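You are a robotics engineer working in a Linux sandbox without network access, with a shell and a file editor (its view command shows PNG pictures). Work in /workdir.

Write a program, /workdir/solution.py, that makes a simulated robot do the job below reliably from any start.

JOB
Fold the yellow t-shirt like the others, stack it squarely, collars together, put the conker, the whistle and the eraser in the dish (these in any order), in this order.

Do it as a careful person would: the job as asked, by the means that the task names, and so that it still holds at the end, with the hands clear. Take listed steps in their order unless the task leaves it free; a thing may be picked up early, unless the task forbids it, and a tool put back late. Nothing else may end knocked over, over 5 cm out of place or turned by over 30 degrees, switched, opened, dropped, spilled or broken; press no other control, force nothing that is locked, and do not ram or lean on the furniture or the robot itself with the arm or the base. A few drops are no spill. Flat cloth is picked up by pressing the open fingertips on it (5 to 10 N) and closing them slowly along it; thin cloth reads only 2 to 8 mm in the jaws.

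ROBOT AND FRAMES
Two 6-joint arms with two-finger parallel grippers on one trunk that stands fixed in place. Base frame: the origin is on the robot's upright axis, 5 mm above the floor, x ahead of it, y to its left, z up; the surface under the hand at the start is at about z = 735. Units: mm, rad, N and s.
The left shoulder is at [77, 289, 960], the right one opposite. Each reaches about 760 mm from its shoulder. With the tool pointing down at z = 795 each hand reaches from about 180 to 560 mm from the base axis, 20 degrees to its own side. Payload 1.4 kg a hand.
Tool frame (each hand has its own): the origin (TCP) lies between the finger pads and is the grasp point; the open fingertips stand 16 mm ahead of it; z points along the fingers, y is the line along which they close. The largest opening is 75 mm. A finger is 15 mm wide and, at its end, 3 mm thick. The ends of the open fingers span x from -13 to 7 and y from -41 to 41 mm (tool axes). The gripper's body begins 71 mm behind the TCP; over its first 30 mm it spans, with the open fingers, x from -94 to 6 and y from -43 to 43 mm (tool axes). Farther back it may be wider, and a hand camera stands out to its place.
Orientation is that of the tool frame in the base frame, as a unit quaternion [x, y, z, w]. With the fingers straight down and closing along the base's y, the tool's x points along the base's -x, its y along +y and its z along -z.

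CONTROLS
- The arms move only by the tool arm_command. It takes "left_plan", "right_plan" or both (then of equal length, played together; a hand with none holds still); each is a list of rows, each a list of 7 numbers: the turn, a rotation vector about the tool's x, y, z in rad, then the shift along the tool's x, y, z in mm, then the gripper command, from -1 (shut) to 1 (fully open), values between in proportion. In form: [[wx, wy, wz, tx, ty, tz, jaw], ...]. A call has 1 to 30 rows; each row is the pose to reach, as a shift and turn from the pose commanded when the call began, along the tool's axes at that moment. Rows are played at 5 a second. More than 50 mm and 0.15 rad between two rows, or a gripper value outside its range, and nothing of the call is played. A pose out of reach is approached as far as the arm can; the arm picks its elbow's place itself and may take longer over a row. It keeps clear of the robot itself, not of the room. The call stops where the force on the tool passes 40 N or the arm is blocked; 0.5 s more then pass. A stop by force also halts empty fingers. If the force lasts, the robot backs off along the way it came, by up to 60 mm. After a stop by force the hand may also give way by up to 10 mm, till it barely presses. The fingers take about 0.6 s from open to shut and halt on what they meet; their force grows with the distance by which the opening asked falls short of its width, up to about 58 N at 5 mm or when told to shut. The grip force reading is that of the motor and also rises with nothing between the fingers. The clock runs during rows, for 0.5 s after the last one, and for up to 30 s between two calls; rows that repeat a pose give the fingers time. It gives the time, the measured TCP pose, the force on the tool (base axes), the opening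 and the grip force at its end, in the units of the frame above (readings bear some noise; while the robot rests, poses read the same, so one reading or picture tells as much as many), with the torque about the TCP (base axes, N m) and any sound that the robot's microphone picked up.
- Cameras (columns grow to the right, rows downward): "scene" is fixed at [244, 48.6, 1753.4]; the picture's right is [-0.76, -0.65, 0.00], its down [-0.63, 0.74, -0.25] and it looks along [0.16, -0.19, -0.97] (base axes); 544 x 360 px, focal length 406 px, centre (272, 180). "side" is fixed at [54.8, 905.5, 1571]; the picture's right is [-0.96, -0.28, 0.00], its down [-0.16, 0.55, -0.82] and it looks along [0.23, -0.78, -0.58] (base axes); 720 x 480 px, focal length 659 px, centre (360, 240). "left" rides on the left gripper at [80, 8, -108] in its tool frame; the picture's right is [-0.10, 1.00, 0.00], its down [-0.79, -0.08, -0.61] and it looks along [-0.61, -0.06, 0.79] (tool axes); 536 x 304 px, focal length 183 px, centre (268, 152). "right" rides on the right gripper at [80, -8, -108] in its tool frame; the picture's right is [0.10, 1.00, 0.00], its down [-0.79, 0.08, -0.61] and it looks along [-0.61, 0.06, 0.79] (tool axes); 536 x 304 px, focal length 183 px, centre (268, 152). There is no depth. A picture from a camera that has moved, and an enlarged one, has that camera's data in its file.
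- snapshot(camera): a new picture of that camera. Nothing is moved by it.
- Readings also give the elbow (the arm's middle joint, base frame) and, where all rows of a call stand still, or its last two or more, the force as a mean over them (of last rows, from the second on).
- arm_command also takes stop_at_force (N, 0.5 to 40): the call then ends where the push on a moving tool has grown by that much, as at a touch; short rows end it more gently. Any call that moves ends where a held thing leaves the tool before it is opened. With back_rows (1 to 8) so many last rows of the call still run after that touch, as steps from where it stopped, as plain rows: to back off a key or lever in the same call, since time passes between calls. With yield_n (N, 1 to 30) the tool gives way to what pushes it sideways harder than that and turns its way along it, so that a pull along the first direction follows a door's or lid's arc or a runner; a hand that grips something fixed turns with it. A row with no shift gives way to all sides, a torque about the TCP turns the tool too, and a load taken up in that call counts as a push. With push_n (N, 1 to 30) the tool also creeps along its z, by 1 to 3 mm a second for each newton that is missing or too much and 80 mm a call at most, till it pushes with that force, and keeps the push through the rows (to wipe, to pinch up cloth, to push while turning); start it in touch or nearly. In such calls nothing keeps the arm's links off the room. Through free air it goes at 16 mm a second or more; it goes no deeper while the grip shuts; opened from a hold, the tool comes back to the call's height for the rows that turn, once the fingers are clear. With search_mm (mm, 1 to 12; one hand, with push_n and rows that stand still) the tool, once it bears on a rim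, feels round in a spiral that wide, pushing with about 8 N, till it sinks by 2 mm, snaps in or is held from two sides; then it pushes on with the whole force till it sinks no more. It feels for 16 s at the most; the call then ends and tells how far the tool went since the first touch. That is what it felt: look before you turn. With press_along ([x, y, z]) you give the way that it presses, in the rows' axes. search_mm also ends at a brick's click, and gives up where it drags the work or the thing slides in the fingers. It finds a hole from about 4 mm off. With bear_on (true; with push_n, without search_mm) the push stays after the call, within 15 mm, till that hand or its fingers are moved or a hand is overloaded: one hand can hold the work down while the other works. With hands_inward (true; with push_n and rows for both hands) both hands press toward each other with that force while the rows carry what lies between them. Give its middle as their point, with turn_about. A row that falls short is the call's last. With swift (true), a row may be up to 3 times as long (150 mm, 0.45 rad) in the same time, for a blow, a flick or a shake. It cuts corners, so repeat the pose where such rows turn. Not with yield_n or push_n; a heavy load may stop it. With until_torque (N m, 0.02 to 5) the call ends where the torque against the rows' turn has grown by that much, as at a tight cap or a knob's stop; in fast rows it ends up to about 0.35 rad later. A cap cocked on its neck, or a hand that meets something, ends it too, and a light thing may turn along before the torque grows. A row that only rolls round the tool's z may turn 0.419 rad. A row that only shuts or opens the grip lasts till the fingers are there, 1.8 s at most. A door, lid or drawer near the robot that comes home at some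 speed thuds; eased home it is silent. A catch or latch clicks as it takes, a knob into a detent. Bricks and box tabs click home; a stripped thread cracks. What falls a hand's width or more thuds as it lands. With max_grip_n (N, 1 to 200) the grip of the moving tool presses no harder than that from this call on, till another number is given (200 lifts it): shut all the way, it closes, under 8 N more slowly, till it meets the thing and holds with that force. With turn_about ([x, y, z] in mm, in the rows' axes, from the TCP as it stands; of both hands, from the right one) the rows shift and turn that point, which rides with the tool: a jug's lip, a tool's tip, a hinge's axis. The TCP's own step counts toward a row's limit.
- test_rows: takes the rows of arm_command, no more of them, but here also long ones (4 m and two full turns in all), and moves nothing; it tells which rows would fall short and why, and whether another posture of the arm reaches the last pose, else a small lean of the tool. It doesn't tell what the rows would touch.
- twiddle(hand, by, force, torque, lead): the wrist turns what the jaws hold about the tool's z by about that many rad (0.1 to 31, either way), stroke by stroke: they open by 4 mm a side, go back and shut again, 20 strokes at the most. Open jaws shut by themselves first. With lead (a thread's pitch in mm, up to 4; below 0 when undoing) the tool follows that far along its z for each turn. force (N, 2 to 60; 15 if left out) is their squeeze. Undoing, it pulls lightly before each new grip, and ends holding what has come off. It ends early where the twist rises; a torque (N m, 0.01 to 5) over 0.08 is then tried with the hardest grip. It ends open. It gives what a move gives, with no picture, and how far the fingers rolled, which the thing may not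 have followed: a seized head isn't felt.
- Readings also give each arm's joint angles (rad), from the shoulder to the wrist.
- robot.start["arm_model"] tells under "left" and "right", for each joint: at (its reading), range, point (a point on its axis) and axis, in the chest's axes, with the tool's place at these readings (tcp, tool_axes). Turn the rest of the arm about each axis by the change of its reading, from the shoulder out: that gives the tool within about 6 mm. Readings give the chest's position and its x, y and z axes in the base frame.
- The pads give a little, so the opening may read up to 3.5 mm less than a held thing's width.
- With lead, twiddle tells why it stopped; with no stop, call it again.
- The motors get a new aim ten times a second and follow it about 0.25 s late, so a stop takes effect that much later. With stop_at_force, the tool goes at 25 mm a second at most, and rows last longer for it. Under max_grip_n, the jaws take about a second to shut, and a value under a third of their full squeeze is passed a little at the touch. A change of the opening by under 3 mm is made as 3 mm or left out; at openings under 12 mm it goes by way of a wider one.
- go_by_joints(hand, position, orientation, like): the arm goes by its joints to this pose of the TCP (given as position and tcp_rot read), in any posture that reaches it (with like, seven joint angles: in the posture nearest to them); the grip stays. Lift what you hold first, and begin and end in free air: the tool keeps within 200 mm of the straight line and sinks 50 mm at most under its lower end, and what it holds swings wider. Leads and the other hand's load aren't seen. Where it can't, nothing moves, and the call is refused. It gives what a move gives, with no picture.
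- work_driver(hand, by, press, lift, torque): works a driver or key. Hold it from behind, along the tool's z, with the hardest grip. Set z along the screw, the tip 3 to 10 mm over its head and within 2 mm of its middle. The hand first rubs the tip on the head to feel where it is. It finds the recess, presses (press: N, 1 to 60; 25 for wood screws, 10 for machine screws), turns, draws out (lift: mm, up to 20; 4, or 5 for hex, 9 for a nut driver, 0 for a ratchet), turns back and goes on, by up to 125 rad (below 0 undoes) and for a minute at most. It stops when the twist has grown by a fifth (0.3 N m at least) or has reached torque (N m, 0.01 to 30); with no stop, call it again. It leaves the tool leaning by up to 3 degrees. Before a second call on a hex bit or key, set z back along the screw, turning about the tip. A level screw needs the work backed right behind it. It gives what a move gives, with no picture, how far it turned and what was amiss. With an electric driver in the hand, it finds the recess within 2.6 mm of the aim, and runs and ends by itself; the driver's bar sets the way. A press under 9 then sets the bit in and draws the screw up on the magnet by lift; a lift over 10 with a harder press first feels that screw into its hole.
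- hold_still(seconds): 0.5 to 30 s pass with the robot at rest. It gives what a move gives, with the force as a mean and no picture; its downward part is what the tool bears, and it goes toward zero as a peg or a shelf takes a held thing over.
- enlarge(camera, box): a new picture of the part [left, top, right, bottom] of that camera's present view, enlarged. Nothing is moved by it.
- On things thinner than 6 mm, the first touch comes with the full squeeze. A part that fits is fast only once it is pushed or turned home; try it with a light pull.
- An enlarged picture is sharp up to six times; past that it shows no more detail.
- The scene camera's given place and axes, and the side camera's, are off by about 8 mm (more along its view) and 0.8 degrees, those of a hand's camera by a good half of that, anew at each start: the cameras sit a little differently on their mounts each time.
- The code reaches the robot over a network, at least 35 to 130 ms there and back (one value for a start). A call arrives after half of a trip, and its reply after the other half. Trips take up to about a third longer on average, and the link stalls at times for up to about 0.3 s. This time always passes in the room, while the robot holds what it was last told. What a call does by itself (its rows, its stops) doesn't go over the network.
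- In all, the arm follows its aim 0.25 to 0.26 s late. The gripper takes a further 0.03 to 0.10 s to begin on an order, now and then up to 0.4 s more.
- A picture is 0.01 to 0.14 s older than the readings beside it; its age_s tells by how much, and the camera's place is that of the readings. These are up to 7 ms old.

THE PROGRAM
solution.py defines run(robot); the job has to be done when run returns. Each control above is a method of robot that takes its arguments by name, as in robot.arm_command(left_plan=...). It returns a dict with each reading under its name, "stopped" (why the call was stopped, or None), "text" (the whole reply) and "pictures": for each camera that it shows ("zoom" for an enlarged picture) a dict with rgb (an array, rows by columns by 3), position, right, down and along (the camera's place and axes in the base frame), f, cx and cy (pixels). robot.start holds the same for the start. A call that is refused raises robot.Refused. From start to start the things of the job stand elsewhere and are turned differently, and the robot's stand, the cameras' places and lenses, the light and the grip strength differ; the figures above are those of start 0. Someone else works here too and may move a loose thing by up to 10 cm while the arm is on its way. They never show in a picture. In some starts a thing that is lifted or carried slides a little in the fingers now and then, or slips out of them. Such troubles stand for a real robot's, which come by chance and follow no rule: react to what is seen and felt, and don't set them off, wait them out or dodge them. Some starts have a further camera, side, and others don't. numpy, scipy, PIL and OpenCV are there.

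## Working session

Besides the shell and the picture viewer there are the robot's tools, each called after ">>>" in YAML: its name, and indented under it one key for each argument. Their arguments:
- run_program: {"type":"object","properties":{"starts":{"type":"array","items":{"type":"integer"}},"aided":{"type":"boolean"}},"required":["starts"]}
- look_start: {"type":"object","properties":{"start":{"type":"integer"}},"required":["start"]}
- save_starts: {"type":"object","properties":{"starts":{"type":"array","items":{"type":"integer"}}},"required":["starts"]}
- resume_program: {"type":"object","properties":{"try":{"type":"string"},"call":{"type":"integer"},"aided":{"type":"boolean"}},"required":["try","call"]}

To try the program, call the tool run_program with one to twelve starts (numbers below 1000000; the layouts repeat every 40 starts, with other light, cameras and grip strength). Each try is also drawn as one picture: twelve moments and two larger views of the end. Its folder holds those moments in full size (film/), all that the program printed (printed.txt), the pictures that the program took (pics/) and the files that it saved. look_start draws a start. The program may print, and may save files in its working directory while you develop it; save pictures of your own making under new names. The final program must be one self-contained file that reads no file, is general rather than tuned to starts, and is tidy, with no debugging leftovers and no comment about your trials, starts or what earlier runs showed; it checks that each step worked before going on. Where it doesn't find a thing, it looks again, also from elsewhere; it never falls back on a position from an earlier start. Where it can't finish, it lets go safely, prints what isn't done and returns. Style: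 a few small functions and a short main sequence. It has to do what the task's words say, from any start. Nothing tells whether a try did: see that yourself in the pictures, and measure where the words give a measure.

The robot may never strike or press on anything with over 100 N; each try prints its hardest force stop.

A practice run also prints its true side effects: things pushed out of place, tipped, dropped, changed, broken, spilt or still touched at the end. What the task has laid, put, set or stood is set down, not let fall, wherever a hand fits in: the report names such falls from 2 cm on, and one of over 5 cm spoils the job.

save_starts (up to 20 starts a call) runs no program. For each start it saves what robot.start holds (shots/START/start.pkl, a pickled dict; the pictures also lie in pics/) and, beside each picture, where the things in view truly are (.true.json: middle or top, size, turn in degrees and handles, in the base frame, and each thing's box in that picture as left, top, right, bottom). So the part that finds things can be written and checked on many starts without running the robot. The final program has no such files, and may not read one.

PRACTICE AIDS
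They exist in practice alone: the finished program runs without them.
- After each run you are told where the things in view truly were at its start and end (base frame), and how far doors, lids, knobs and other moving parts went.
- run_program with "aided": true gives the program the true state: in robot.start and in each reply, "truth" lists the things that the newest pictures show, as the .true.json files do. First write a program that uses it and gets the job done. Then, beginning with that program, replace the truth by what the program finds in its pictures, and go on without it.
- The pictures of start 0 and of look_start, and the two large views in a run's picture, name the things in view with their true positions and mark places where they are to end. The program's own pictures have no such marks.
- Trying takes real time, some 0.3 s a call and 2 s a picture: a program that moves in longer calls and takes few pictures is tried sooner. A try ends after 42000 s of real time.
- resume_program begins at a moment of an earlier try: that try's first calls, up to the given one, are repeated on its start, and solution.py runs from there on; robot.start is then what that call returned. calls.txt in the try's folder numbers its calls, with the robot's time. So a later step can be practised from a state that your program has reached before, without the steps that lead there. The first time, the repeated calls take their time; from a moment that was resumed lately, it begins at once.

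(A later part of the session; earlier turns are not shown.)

View /workdir/start0/pics/000_scene.png

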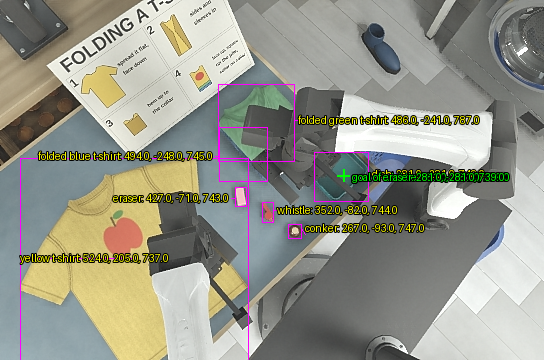

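View /workdir/start0/pics/000_side.png

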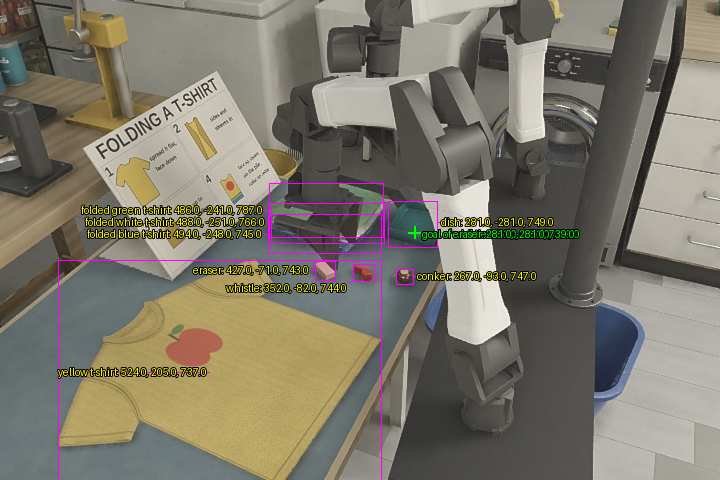

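```bash
cd /workdir && cat dev/e3.py && ls runs/006_start209 runs/006_start209/pics | head -60 && ls view | head -50 && sed -n 1,200p dev/lib0.py
```

```text
def unit(v): return v/np.linalg.norm(v)
def grab(b,mk,g,F):
    while True:
        spec=mk(g); gaps=pinch(b,spec,F)
        print('PINCH',g,F,gaps)
        if min(gaps.values())>0.8 or g>=75: return g,spec
        b.send({h:[pressed(h,t+s*(1-k/4),R,3,gg*k/4) for k in range(1,5)] for h,(t,R,gg,s) in spec.items()}) if 0 else b.go(**{h:[pressed(h,t+s,R,F),pressed(h,t,R,F,gg)] for h,(t,R,gg,s) in spec.items()})
        g=min(75,g+20); F+=2
def side_fold(b,H,S,out,g,F,drag,hH,ryaw,sweep):
    u=unit(S-H); yaw=np.degrees(np.arctan2(u[1],u[0]))
    yr=ryaw if ryaw is not None else azim('right',H)
    R={'right':ori(yr,mintilt('right',H,yr,15)),'left':ori(yaw,mintilt('left',S,yaw))}
    def mk(g):
        yv=R['right'][:,1]; yv=yv*np.sign(yv@(u-out))
        return {'right':(H,R['right'],g,yv*g/2),'left':(S,R['left'],g,-out*g/2)}
    g,spec=grab(b,mk,g,F)
    look(b,'left','right')
    base={h:t+s for h,(t,_,_,s) in spec.items()}
    base['right']=base['right']-4*u
    def way(s,z,k=1):
        o={}
        for h in HANDS:
            f=hH if h=='right' else 1
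            t=base[h]+out*(s-z*f*k)+UP*max(z*f,8)
            y=yr if h=='right' else yaw
            t0=int(round(np.degrees(np.arccos(-R[h][2,2]))))
            o[h]=at(t,ori(y,mintilt(h,t,y,t0)))
        return o
    def path(*W,**kw):
        W=[way(*w) for w in W]; b.go(**{h:[w[h] for w in W] for h in HANDS},**kw)
    top=195-g/2
    path((0,8),(0,100,0.6),(0,top,0.85),speed=160)
    look(b,'side','left','right')
    path((drag*0.6,top-20,0.9),(drag*0.8,80,0.9),speed=140)
    look(b,'side')
    path((drag+8,8),speed=110)
    look(b,'side','left','right')
    end={h:tipof(b,h) for h in HANDS}; print('END',end)
    b.go(**{h:[by(b,h,out*3,25),by(b,h,out*4,25),by(b,h,out*5,25),by(b,h,out*(5+sweep),25),by(b,h,out*(5+sweep)-b.cmd[h][1][:,2]*90,25)] for h in HANDS},speed=120)
    return end
def ball(b,P,yaw,T,g,F,hH,ryaw,sweep,drag2,aH=35,aS=400):
    u=P(1,0)-P(0,0); v=P(0,1)-P(0,0); D=130
    side_fold(b,P(aH,-94),P(aS,-94),-v,g,F,D,1,ryaw,sweep)
    park(b); look(b,'scene'); shirt(b)
    side_fold(b,P(aH,94-D),P(aS,94-D),v,g,F,drag2,hH,None,sweep)
    park(b); look(b,'scene'); t=shirt(b)
    c=-D+drag2
    M={'left':P(215,c+72),'right':P(215,c-72)}
    R={'left':ori(yaw-90,30),'right':ori(yaw+90,mintilt('right',M['right'],yaw+90,20))}
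    g,spec=grab(b,lambda g:{h:(M[h],R[h],g,u*4) for h in HANDS},60,F)
    look(b,'left','right')
    m0=(M['left']+M['right'])/2
    pl=T['folded green t-shirt']; py=pl['yaw']+90; pu=np.array([np.cos(np.radians(py)),np.sin(np.radians(py)),0]); pc=np.array([*pl['centre'][:2],pl['foot_top_z'][1]])
    def way(m,y,pitch):
        Q=rv([0,0,np.radians(y-yaw)])@rv(-v*np.radians(pitch))
        o={h:to(h,m+Q@(M[h]-m0),Q@R[h],None,510) for h in HANDS}
        for h in HANDS:
            if not okpose(h,*o[h][:2],512): print('BAD',h,m,pitch,ik(h,*o[h][:2]))
        return o
    def path(*W,**kw):
        W=[way(*w) for w in W]; b.go(**{h:[w[h] for w in W] for h in HANDS},**kw)
    path((m0+8*UP,yaw,0),(m0+130*UP,yaw,25),speed=140); look(b,'side')
    path((m0+300*UP,yaw,60),speed=140); look(b,'side','scene')
    path((pc+pu*105+235*UP,py,85),speed=160); look(b,'side')
    path((pc+pu*10+110*UP,py,75),speed=120); look(b,'side')
    path((pc-pu*(115-g/2)+12*UP,py,50),speed=120); look(b,'side','left','right')
    b.jaws(HANDS,30,n=1,hold=0)
    b.go(**{h:[by(b,h,-pu*40+UP*20),by(b,h,-pu*40+UP*120)] for h in HANDS},speed=100)
    park(b); shirt(b); b.zoom('scene',pc,170); b.zoom('side',pc,170)
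def scoop(b,P,yaw,tilt):
    for h,a,e,F,y,sg in(('left',255,188,5,yaw+22,1),('right',190,-166,5,yaw+90,-1)):
        v=-rv([0,0,np.radians(y)])[:,0]
        R=ori(y,tilt)@rv([0,0,-sg*np.pi/2]); g=40
        off=R[:,1]*np.sign(R[2,1])*g/2   # from lower finger to middle
        t=P(a,e)+20*v+off; print('!!',R[:,0],R[:,2],t)
        b.go(**{h:at(t+50*UP,R,g)},speed=240,turn=0.7)
        b.go(**{h:[at(t+3*UP,R),pressed(h,t,R,F),pressed(h,t-v*55,R,F)]},speed=60)
        look(b,h); b.zoom('side',P(a,e),100)
        b.send({h:[pressed(h,t-v*55-off*k/4,R,F,g*(1-k/4)) for k in(1,2,3,4,4)]})
        look(b,h)
        b.go(**{h:at(t-v*70+UP*50,R)}); look(b,h); b.zoom('side',P(a,e),100)
        b.go(**{h:[at(t-v*45-off+UP*5,R),at(t-v*45+UP*5,R,g),at(t+UP*5,R,g),at(t+UP*80,R,g)]},speed=100); shirt(b)
        park(b)
def twist(b,P,yaw,mode):
    def Q(p,c,a): return c+rv([0,0,np.radians(a)])@(p-c)
    if mode==0:
        p=P(230,0); c=p
        b.go(left=at(p+45*UP,ori(yaw-30),75),speed=240)
        b.go(left=[at(p+3*UP,ori(yaw-30)),pressed('left',p,ori(yaw-30),6)],speed=80)
        b.go(left=[pressed('left',p+[0,-k*10,0],ori(yaw-30),6) for k in range(1,7)],speed=80); shirt(b)
        p=p+[0,-60,0]
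        for a0 in(0,30):
            b.go(left=[pressed('left',p,ori(yaw-30+a0+a),6) for a in range(5,31,5)]); shirt(b)
    else:
        p=P(40,-135); c=P(280,20)
        R=ori(yaw-45)
        pinch(b,{'left':(p,R,40,np.array([2.,0,0]))})
        for a0 in(0,25):
            b.go(left=[to('left',Q(p,c,a0+a)+8*UP,ori(yaw-45+a0+a)) for a in range(5,26,5)],speed=100); shirt(b)
    b.go(left=by(b,'left',UP*10,75)); b.go(left=by(b,'left',UP*80,75)); park(b); shirt(b); look(b,'scene')
def run(robot):
    b=Bot(robot); T={t['name']:t for t in robot.start['truth']}
    P,yaw=shirt_frame(T); s=start_id(robot)
    T.setdefault('folded green t-shirt',{'centre':[509,-185,0],'yaw':-91,'foot_top_z':[0,P(0,0)[2]+62]})
    V={209:(40,10,1,None,25,0),249:(30,10,0.6,None,0,0),329:(60,10,1,None,35,0),289:(40,10,0.6,40,25,30),89:(25,12,1,None,15,30),449:(50,8,0.7,None,25,0),169:(75,10,0.7,40,45,10),369:(35,14,0.7,None,0,15)}
    if s in V: ball(b,P,yaw,T,*V[s]); return
    b.go(right=([280,-400,1000],ori(0,20),None),speed=240)
    if s in(129,409): scoop(b,P,yaw,{129:50,409:68}[s])
    else: twist(b,P,yaw,{9:0,49:1}[s])
runs/006_start209:
calls.txt
film
film.png
log.pkl
pics
printed.txt
solution.py

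runs/006_start209/pics:
000_left.json
000_left.png
000_right.json
000_right.png
000_scene.json
000_scene.png
000_side.json
000_side.png
010_left.json
010_left.png
011_right.json
011_right.png
013_side.json
013_side.png
014_left.json
014_left.png
015_right.json
015_right.png
018_side.json
018_side.png
020_side.json
020_side.png
021_left.json
021_left.png
022_right.json
022_right.png
026_scene.json
026_scene.png
027_side.json
027_side.png
032_left.json
032_left.png
033_right.json
033_right.png
035_side.json
035_side.png
036_left.json
036_left.png
037_right.json
037_right.png
040_side.json
040_side.png
042_side.json
042_side.png
043_left.json
043_left.png
044_right.json
044_right.png
047_scene.json
047_scene.png
a.png
b.png
import time, pickle
import numpy as np, cv2
from scipy.spatial.transform import Rotation as Rot
np.set_printoptions(precision=1, suppress=True, linewidth=200)
HANDS=("left","right")
MOUNT={"left":np.array([60.,300.,960.]),"right":np.array([60.,-300.,960.])}
DOWN=np.diag([-1.,1.,-1.])
def rv(v): return Rot.from_rotvec(v).as_matrix()
def ori(yaw=0.,tilt=0.,roll=0.):
    """yaw: heading of the gripper's back (deg); tilt: fingers lean toward the heading"""
    return rv([0,0,np.radians(yaw)])@rv([0,-np.radians(tilt),0])@rv([np.radians(roll),0,0])@DOWN
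def ik(h,p,R):
    W=np.asarray(p)-166.3*R[:,2]-44*R[:,0]-MOUNT[h]
    az=np.arctan2(W[1],W[0]); r=np.array([np.cos(az),np.sin(az),0]); n=np.array([-r[1],r[0],0])
    z=R[:,2]; side=np.arcsin(np.clip(z@n,-1,1)); pitch=np.arctan2(z@r,z[2])
    if pitch<-1: pitch+=2*np.pi
    u=np.hypot(W[0],W[1])-20-74*np.sin(pitch); v=W[2]-74*np.cos(pitch)
    d=np.hypot(u,v); a,b=264.,252.2
    e=np.arccos(np.clip((d*d-a*a-b*b)/(2*a*b),-1,1))
    q2=np.arctan2(u,v)-np.arctan2(b*np.sin(e),a+b*np.cos(e)); q4=e+0.2402; q5=pitch-q2-q4
    x0=np.cos(pitch)*r-np.sin(pitch)*np.array([0,0,1.])
    roll=np.arctan2(np.cross(x0,R[:,0])@z,x0@R[:,0])
    s=-1 if h=="left" else 1
    return np.array([s*az,q2,0,q4,q5,np.pi/2-s*side,s*roll]),d
def okpose(h,p,R,dmax=505):
    q,d=ik(h,p,R)
    return d<dmax and -1.5<q[1]<2.0 and q[3]<3.0 and abs(q[4])<1.5 and 0.1<q[5]<3.04 and abs(q[6])<2.0
def proj(c,P):
    d=np.asarray(P,float)-c['position']; z=d@c['along']
    return np.stack([c['cx']+c['f']*(d@c['right'])/z,c['cy']+c['f']*(d@c['down'])/z],-1)
class Bot:
    def __init__(s,robot):
        s.robot=robot; s.r=robot.start; s.t0=time.time(); s.cams={}; s.log=[]
        if 'left_position' not in s.r: s.r=robot.hold_still(seconds=0.5)
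        s.cmd={h:s.pose(h) for h in HANDS}
        s.jaw={h:(s.r[h+'_finger_gap'] if s.r[h+'_grasp_force']<10 else 0) for h in HANDS}
        s.cams.update(robot.start.get('pictures',{}))
    def pose(s,h): return np.array(s.r[h+'_position']),Rot.from_quat(s.r[h+'_tcp_rot']).as_matrix()
    def truth(s):
        T={}
        for c in('scene','side'):
            for t in s.robot.snapshot(camera=c)['truth']: T[t['name']]=t
        return T
    def send(s,plans,**kw):
        args={}
        for h,rows in plans.items():
            p0,R0=s.cmd[h]
            args[h+'_plan']=[[*map(float,Rot.from_matrix(R0.T@R).as_rotvec()),*map(float,R0.T@(p-p0)),float(np.clip(j/37.5-1,-1,1))] for p,R,j in rows]
        s.r=r=s.robot.arm_command(**args,**kw)
        s.log.append((plans,kw,{k:v for k,v in r.items() if k!='pictures'})); pickle.dump(s.log,open('log.pkl','wb'))
        for h,rows in plans.items():
            p,R,j=rows[-1]; m,Rm=s.pose(h)
            print(f"[{r['clock']:.1f} rt{time.time()-s.t0:.0f}] {h} n={len(rows)} cmd",p,"err",m-p,"rot",np.degrees(Rot.from_matrix(Rm@R.T).as_rotvec()),"F",r[h+'_ft_force'],"gap",r[h+'_finger_gap'],r[h+'_grasp_force'],kw or '',r['stopped'] or '')
            s.cmd[h]=(p,R); s.jaw[h]=j
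            if r['stopped'] or 'push_n' in kw: s.cmd[h]=(m,R)
        ex={k:v for k,v in r.items() if not k.startswith(('left_','right_','chest','left joints','right joints')) and k not in('text','stopped','clock','truth','pictures')}
        if ex: print('   ',ex)
        return r
    def go(s,speed=150.,turn=0.6,hold=0,**kw):
        """left=[(p,R,jaw),...] waypoints; None keeps"""
        way={h:kw.pop(h) for h in HANDS if h in kw}
        way={h:(w if isinstance(w,list) else [w]) for h,w in way.items()}
        cur={h:(*s.cmd[h],s.jaw[h]) for h in way}; rows={h:[] for h in way}
        for k in range(len(next(iter(way.values())))):
            nxt={h:tuple(c if v is None else np.asarray(v,float) for v,c in zip(way[h][k],cur[h])) for h in way}
            w={h:Rot.from_matrix(nxt[h][1]@cur[h][1].T).as_rotvec() for h in way}
            n=int(np.ceil(max(max(np.linalg.norm(nxt[h][0]-cur[h][0])/speed,np.linalg.norm(w[h])/turn,0.01) for h in way)*5))
            for h in way:
                for t in np.arange(1,n+1)/n:
                    rows[h].append((cur[h][0]+t*(nxt[h][0]-cur[h][0]),rv(t*w[h])@cur[h][1],cur[h][2]+t*(nxt[h][2]-cur[h][2])))
            cur=nxt
        for h in way: rows[h]+=[rows[h][-1]]*hold
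        N=len(rows[h])
        for i in range(0,N,30):
            r=s.send({h:rows[h][i:i+30] for h in way},**kw)
            if r['stopped']: break
        return r
    def jaws(s,hands,gap,n=5,hold=1,**kw):
        return s.send({h:[(*s.cmd[h],s.jaw[h]+(gap-s.jaw[h])*min(1,(i+1)/n)) for i in range(n+hold)] for h in hands},**kw)
    def zoom(s,cam,P,rad):
        if cam not in s.cams: s.cams.update(s.robot.snapshot(camera=cam)['pictures'])
        c=s.cams[cam]; u,v=proj(c,P); r=rad*c['f']/((np.array(P)-c['position'])@c['along']); H,W=c['rgb'].shape[:2]
        box=[int(max(0,u-1.5*r)),int(max(0,v-r)),int(min(W,u+1.5*r)),int(min(H,v+r))]
        try: return s.robot.enlarge(camera=cam,box=box)
        except s.robot.Refused as e: print('zoom refused',e)

def shirt_frame(T):
    t=T['yellow t-shirt']; c=np.array(t['own_corners']); o=(c[0]+c[1])/2; u=np.array(t['neck'])-o; u[2]=0; u/=np.linalg.norm(u)
    v=np.array([-u[1],u[0],0]); o[2]=T['conker']['foot_top_z'][0]
    return (lambda a,b,z=0:o+a*u+b*v+[0,0,z]),np.degrees(np.arctan2(u[1],u[0]))
def fk(h,q):
    """returns tcp, R, jacobian (6x6; mm and rad) for seven readings"""
    s=-1 if h=="left" else 1
    steps=[([0,0,0],[0,0,s],q[0]),([20,0,0],[0,1,0],q[1]),([0,0,264],[0,1,0],q[3]-np.pi/2),([245,0,60],[0,1,0],q[4]),([74,0,0],[0,0,-s],q[5]-np.pi/2),([0,0,0],[s,0,0],q[6])]
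    p=MOUNT[h].copy();R=np.eye(3);P=[];A=[]
    for t,a,v in steps:
        p=p+R@t; P.append(p); A.append(R@a); R=R@rv(np.array(a)*v)
    p=p+R@[166.3,0,-44]; A=np.array(A)
    return p,R@np.array([[0,0,1],[0,1,0],[-1,0,0.]]),np.vstack([np.cross(A,p-np.array(P)).T,A.T])
SIX=[0,1,3,4,5,6]
KJ=np.array([80,80,80,10,10,10.])
TIP=np.array([2.,0,15]); UP=np.array([0,0,1.])
def at(tip,R,jaw=None): return (np.asarray(tip,float)-R@TIP,R,jaw)
def pressed(h,tip,R,F,jaw=None):
    q,_=ik(h,tip-R@TIP,R); p,_,J=fk(h,q)
    Jv=J[:3]+np.cross(J[3:].T,R@TIP).T
    q[SIX]+=Jv.T@(-F*UP)/1000/KJ
    p,R,_=fk(h,q); return (p,R,jaw)
def azim(h,p): return np.degrees(np.arctan2(p[1]-MOUNT[h][1],p[0]-60))
def mintilt(h,tip,yaw,t0=0,roll=0,dmax=495):
    for t in range(t0,95,2):
        if okpose(h,*at(tip,ori(yaw,t,roll))[:2],dmax): return t
    print('UNREACHABLE',h,tip,yaw); return 45
def tipof(b,h):
    p,R=b.pose(h); return p+R@TIP
def pinch(b,spec,F=10,n=6,hover=45):
    """spec: hand->(tip,R,gap,shift while closing)"""
    b.go(speed=240,turn=0.7,**{h:to(h,t+hover*UP,R,g,510) for h,(t,R,g,s) in spec.items()})
    b.go(speed=80,**{h:[at(t+3*UP,R),pressed(h,t,R,F)] for h,(t,R,g,s) in spec.items()})
    for h in spec: print('   tip err',h,tipof(b,h)-spec[h][0])
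    b.send({h:[pressed(h,t+s*k/n,R,F,g*(1-k/n)) for k in range(1,n+1)]+[pressed(h,t+s,R,F,0)] for h,(t,R,g,s) in spec.items()})
    for h in spec: print('   tip err',h,tipof(b,h)-spec[h][0]-spec[h][3])
    return {h:b.r[h+'_finger_gap'] for h in spec}
def look(b,*cams):
    for c in cams: r=b.robot.snapshot(camera=c)
    return r
def shirt(b):
    for t in b.robot.snapshot(camera='side').get('truth',[]):
        if t['name']=='yellow t-shirt': print('SHIRT',{k:v for k,v in t.items() if k not in('name','box','corners')}); return t
def park(b):
    b.go(speed=240,turn=0.7,left=([250,560,1000],ori(30,20),None),right=([280,-400,1000],ori(0,20),None))
def lean(h,tip,R,dmax=498):
    a=np.radians(azim(h,tip)); n=np.array([np.sin(a),-np.cos(a),0])
    for t in range(0,80,2):
        for sg in(1,-1):
            Q=rv(n*np.radians(t*sg))@R
            if okpose(h,tip-Q@TIP,Q,dmax): return Q
    print('UNREACHABLE',h,tip); return R
def to(h,tip,R,jaw=None,dmax=498): return at(tip,lean(h,np.asarray(tip,float),R,dmax),jaw)
def ctip(b,h): return b.cmd[h][0]+b.cmd[h][1]@TIP
def by(b,h,d,jaw=None): return to(h,ctip(b,h)+d,b.cmd[h][1],jaw,508)
```

```bash
cd /workdir && cat tools/mont.py && python3 tools/mont.py view/a.png 4 480 runs/006_start209/pics/0{13,18,20,27,35,40,42}_side.png runs/006_start209/pics/0{10,14}_left.png runs/006_start209/pics/0{11,15}_right.png runs/006_start209/pics/026_scene.png && grep -E "PINCH|SHIRT" runs/006_start209/printed.txt | cut -c1-700
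```

```text
import sys,cv2,numpy as np
def mont(ims,cols,w=None,labels=None):
    if w is None: w=ims[0].shape[1]
    ims=[cv2.resize(i,(w,int(i.shape[0]*w/i.shape[1])),interpolation=cv2.INTER_AREA if w<i.shape[1] else cv2.INTER_CUBIC) for i in ims]
    h=max(i.shape[0] for i in ims)
    rows=(len(ims)+cols-1)//cols
    M=np.zeros((rows*h,cols*w,3),np.uint8)
    for k,i in enumerate(ims):
        r,c=divmod(k,cols); M[r*h:r*h+i.shape[0],c*w:c*w+w]=i
        if labels:
            cv2.putText(M,str(labels[k]),(c*w+4,r*h+16),0,0.5,(0,0,0),3); cv2.putText(M,str(labels[k]),(c*w+4,r*h+16),0,0.5,(255,255,255),1)
    return M
if __name__=='__main__':
    out,cols,w=sys.argv[1],int(sys.argv[2]),int(sys.argv[3])
    fs=sys.argv[4:]
    cv2.imwrite(out,mont([cv2.imread(f) for f in fs],cols,w,['/'.join(f.replace('/pics','').split('/')[-2:])[:-4] for f in fs]))
PINCH 40 10 {'right': 0.0, 'left': 0.0}
PINCH 60 12 {'right': 2.4, 'left': 3.8}
SHIRT {'centre': [459.0, 167.0, 734.0], 'top_z': 756.0, 'own_corners': [[260.0, 335.0, 742.0], [218.0, 32.0, 732.0], [535.0, 136.0, 731.0], [605.0, 385.0, 733.0]], 'lies_open': 0.87, 'neck': [654.0, 122.0, 732.0]}
PINCH 40 10 {'right': 1.8, 'left': 4.2}
SHIRT {'centre': [437.0, 115.0, 740.0], 'top_z': 768.0, 'own_corners': [[266.0, 90.0, 734.0], [243.0, -9.0, 732.0], [523.0, 136.0, 732.0], [529.0, 195.0, 731.0]], 'lies_open': 0.49, 'neck': [614.0, 195.0, 732.0]}
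PINCH 60 10 {'left': 0.0, 'right': 6.6}
PINCH 75 12 {'left': 0.0, 'right': 8.8}
SHIRT {'centre': [281.0, 8.0, 725.0], 'top_z': 775.0, 'own_corners': [[209.0, -45.0, 595.0], [236.0, -7.0, 620.0], [380.0, 95.0, 732.0], [320.0, 91.0, 731.0]], 'lies_open': 0.35, 'neck': [393.0, 149.0, 733.0]}
```

View /workdir/view/a.png

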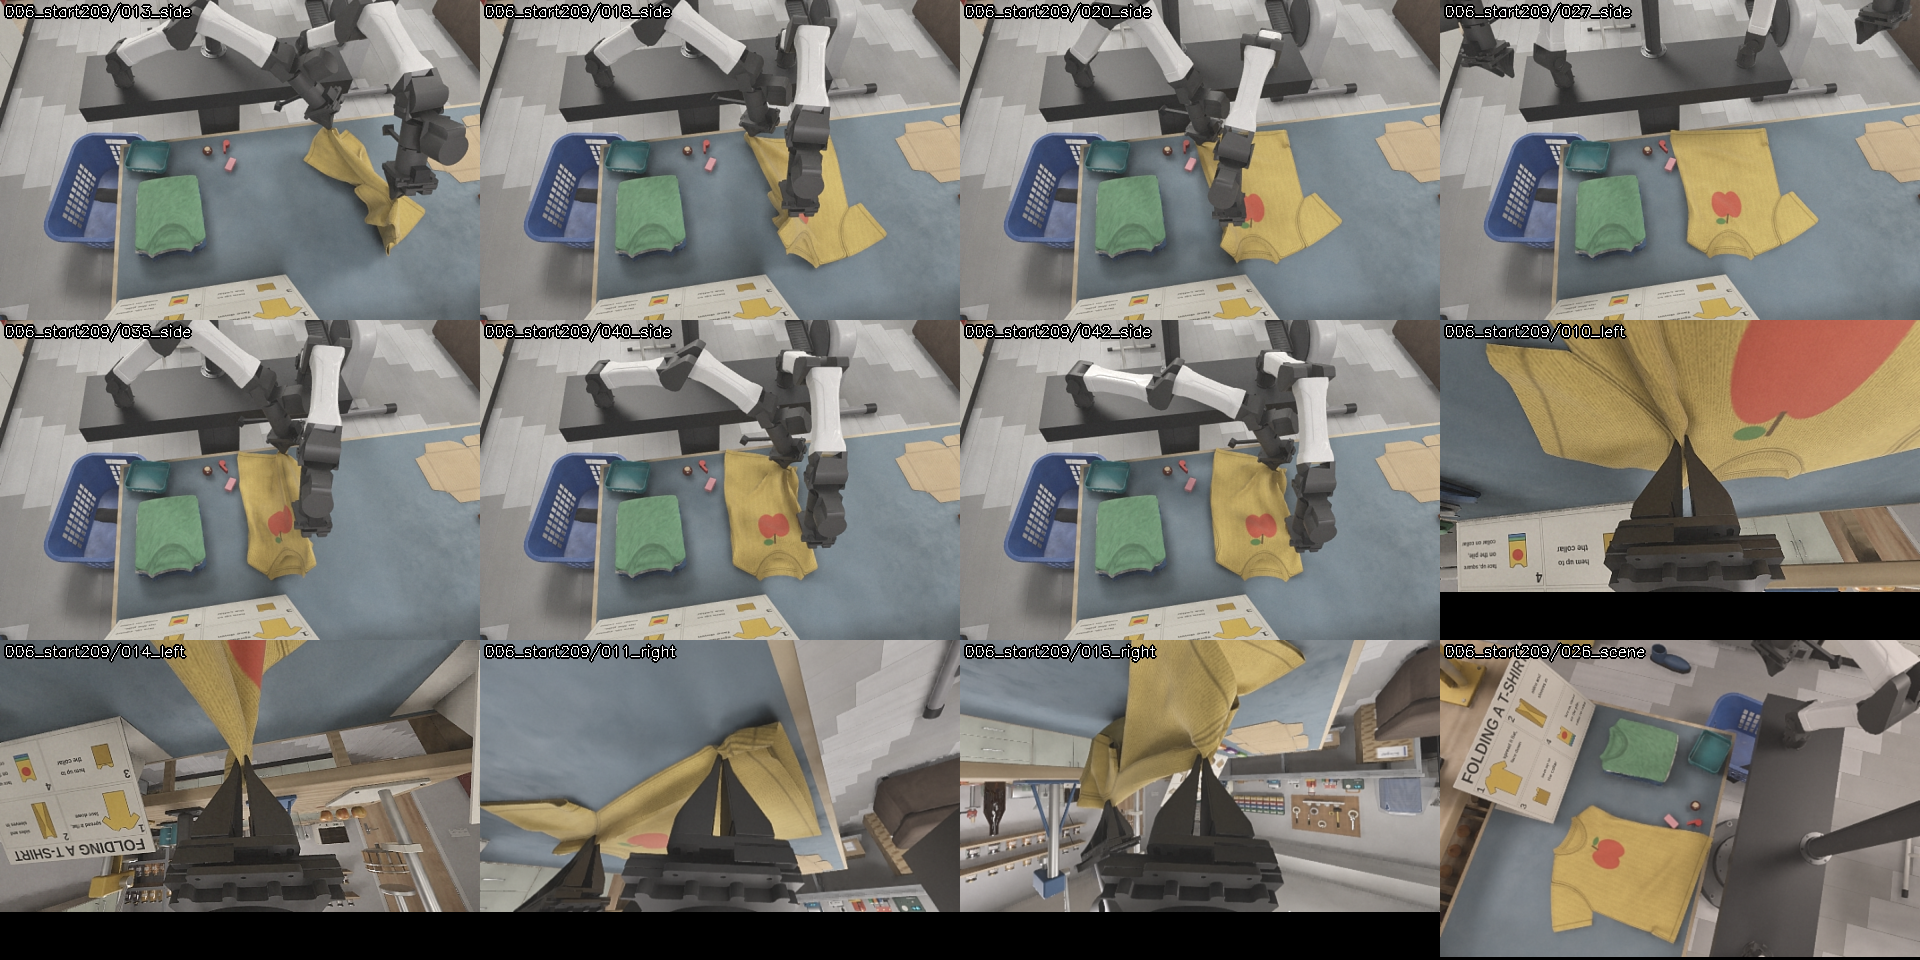

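```bash
cd /workdir && cat tools/coll.py | head -60 && cat tools/coll2.py | head -70 && cat runs/007_start0/calls.txt | head -5 && grep -h "out of reach" runs/007_*/out.txt | head -3 | cut -c1-400
```

```text
from cal1 import *
import re,collections
def cases():
  for f in sorted(glob.glob('/workdir/runs/007_*/tests.pkl')):
    for k,(pl,r) in enumerate(pickle.load(open(f,'rb'))):
        if 'refused' in r: continue
        end={};why=None;skip=False
        for h in pl:
            t=r.get(h+' hand would fall short'); (p0,R0,_),(p1,R1,_)=pl[h]; end[h]=(p1,R1)
            if t:
                m=re.match(r'row 2 \(row 2: (.*?); short by ([\d.]+) mm and ([\d.]+) rad',t)
                if not m: skip=True; continue
                why=m[1]; L=np.linalg.norm(p1-p0); w=Rot.from_matrix(R1@R0.T).as_rotvec(); W=np.linalg.norm(w)
                fr=float(m[3])/W if W>.5 else float(m[2])/max(L,1e-6) if L>1 else 0
                end[h]=(p1-fr*(p1-p0),rv(-fr*w)@R1)
        if not skip: yield k%4,why,end
if __name__=='__main__':
  C=list(cases()); print(collections.Counter((m,w) for m,w,e in C)); np.set_printoptions(precision=2)
  for key in sorted({w for m,w,e in C if w and 'meet' not in w}):
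    v=[np.r_[ik(h,*e[h])[0][SIX],ik(h,*e[h])[1]] for m,w,e in C if w==key and len(e)==1 for h in e]
    if v: j=int(key[6])-1 if key.startswith('joint') else 6; print(key,np.percentile(np.array(v)[:,j],[0,10,30,50,70,90,100]))
from coll import *
def frames(h,q):
    s=-1 if h=="left" else 1
    steps=[([0,0,0],[0,0,s],q[0]),([20,0,0],[0,1,0],q[1]),([0,0,264],[0,1,0],q[3]-np.pi/2),([245,0,60],[0,1,0],q[4]),([74,0,0],[0,0,-s],q[5]-np.pi/2),([0,0,0],[s,0,0],q[6])]
    p=MOUNT[h].copy();R=np.eye(3);F=[]
    for t,a,v in steps:
        p=p+R@t; R=R@rv(np.array(a)*v); F.append((p,R))
    F.append((p+R@[166.3,0,-44],R@np.array([[0,0,1],[0,1,0],[-1,0,0.]]))); return F
# frame, from, to, radius
CAP=[(1,[0,0,0],[0,0,264],48),(2,[0,0,0],[60,0,60],50),(2,[60,0,60],[245,0,60],40),(3,[0,0,0],[70,0,55],36),(3,[74,0,70],[74,0,0],34),(6,[-44,0,-185],[-44,0,-100],34),(6,[-80,-45,-86],[-80,45,-86],18),(6,[-8,-45,-86],[-8,45,-86],18),(6,[-30,0,-70],[-3,0,5],20),(6,[0,0,-115],[85,0,-115],25)]
X0=np.array([[*a,*b,r] for f,a,b,r in CAP],float); FR=[c[0] for c in CAP]; TT=np.linspace(0,1,7)
def pts(Fp,FRm,X):
    L=X[:,None,:3]+TT[None,:,None]*(X[:,3:6]-X[:,:3])[:,None]
    return (Fp[:,FR][:,:,None]+np.einsum('ncij,ckj->ncki',FRm[:,FR],L)).reshape(len(Fp),-1,3),np.repeat(X[:,6],len(TT))
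def pack(L): return np.array([[p for p,R in F] for F in L]),np.array([[R for p,R in F] for F in L])
def armgap(A,B,X):
    (a,r),(b,_)=pts(*A,X),pts(*B,X); d=np.sqrt((a*a).sum(-1)[:,:,None]+(b*b).sum(-1)[:,None]-2*a@b.transpose(0,2,1))-r[:,None]-r
    return d.reshape(len(a),-1).min(1)
def bodygap(A,X,box):
    a,r=pts(*A,X); a=a[:,14:]; r=r[14:]
    dx=a[...,0]-box[0]; dz=np.maximum(a[...,2]-box[2],box[1]-a[...,2])
    return (np.hypot(np.maximum(dx,0),np.maximum(dz,0))+np.minimum(np.maximum(dx,dz),0)-r).min(1)
if __name__=='__main__':
    C=list(cases()); two=[(w,e) for m,w,e in C if m<2 and (w is None or 'other' in w)]; one=[(w,e) for m,w,e in C if m==2]
    A,B=[pack([frames(h,ik(h,*e[h])[0]) for w,e in two]) for h in HANDS]; O=pack([frames(h,ik(h,*e[h])[0]) for w,e in one for h in e])
    hit2=np.array([w is not None for w,e in two]); hit1=np.array([w is not None for w,e in one])
    def f(x):
        X=X0+x[:-3].reshape(-1,7); g=armgap(A,B,X); k=bodygap(O,X,x[-3:]+[168,790,845])
        return np.r_[np.where(hit2,g,np.minimum(g,0)),0*k,x*.4]
    x=least_squares(f,np.zeros(X0.size+3),loss='soft_l1',f_scale=4,max_nfev=25).x; r=f(x)
    print(X0+x[:-3].reshape(-1,7),x[-3:]+[168,790,845]); print(np.percentile(r[:len(two)][hit2],[0,5,50,95,100]),np.percentile(r[len(two):len(two)+len(one)][hit1],[0,5,50,95,100]),r[:len(two)][~hit2].min())
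    pickle.dump((X0+x[:-3].reshape(-1,7),x[-3:]+[168,790,845]),open('/workdir/tools/coll.pkl','wb'))
1 0.1 s snapshot
2 0.2 s snapshot
3 3.8 s arm_command
4 3.9 s snapshot
5 4.0 s snapshot
    {'right hand out of reach, approached as far as the arm can': "row 4 (row 4: the arm would meet the robot's body; short by 9.0 mm and 0.157 rad)"}
```

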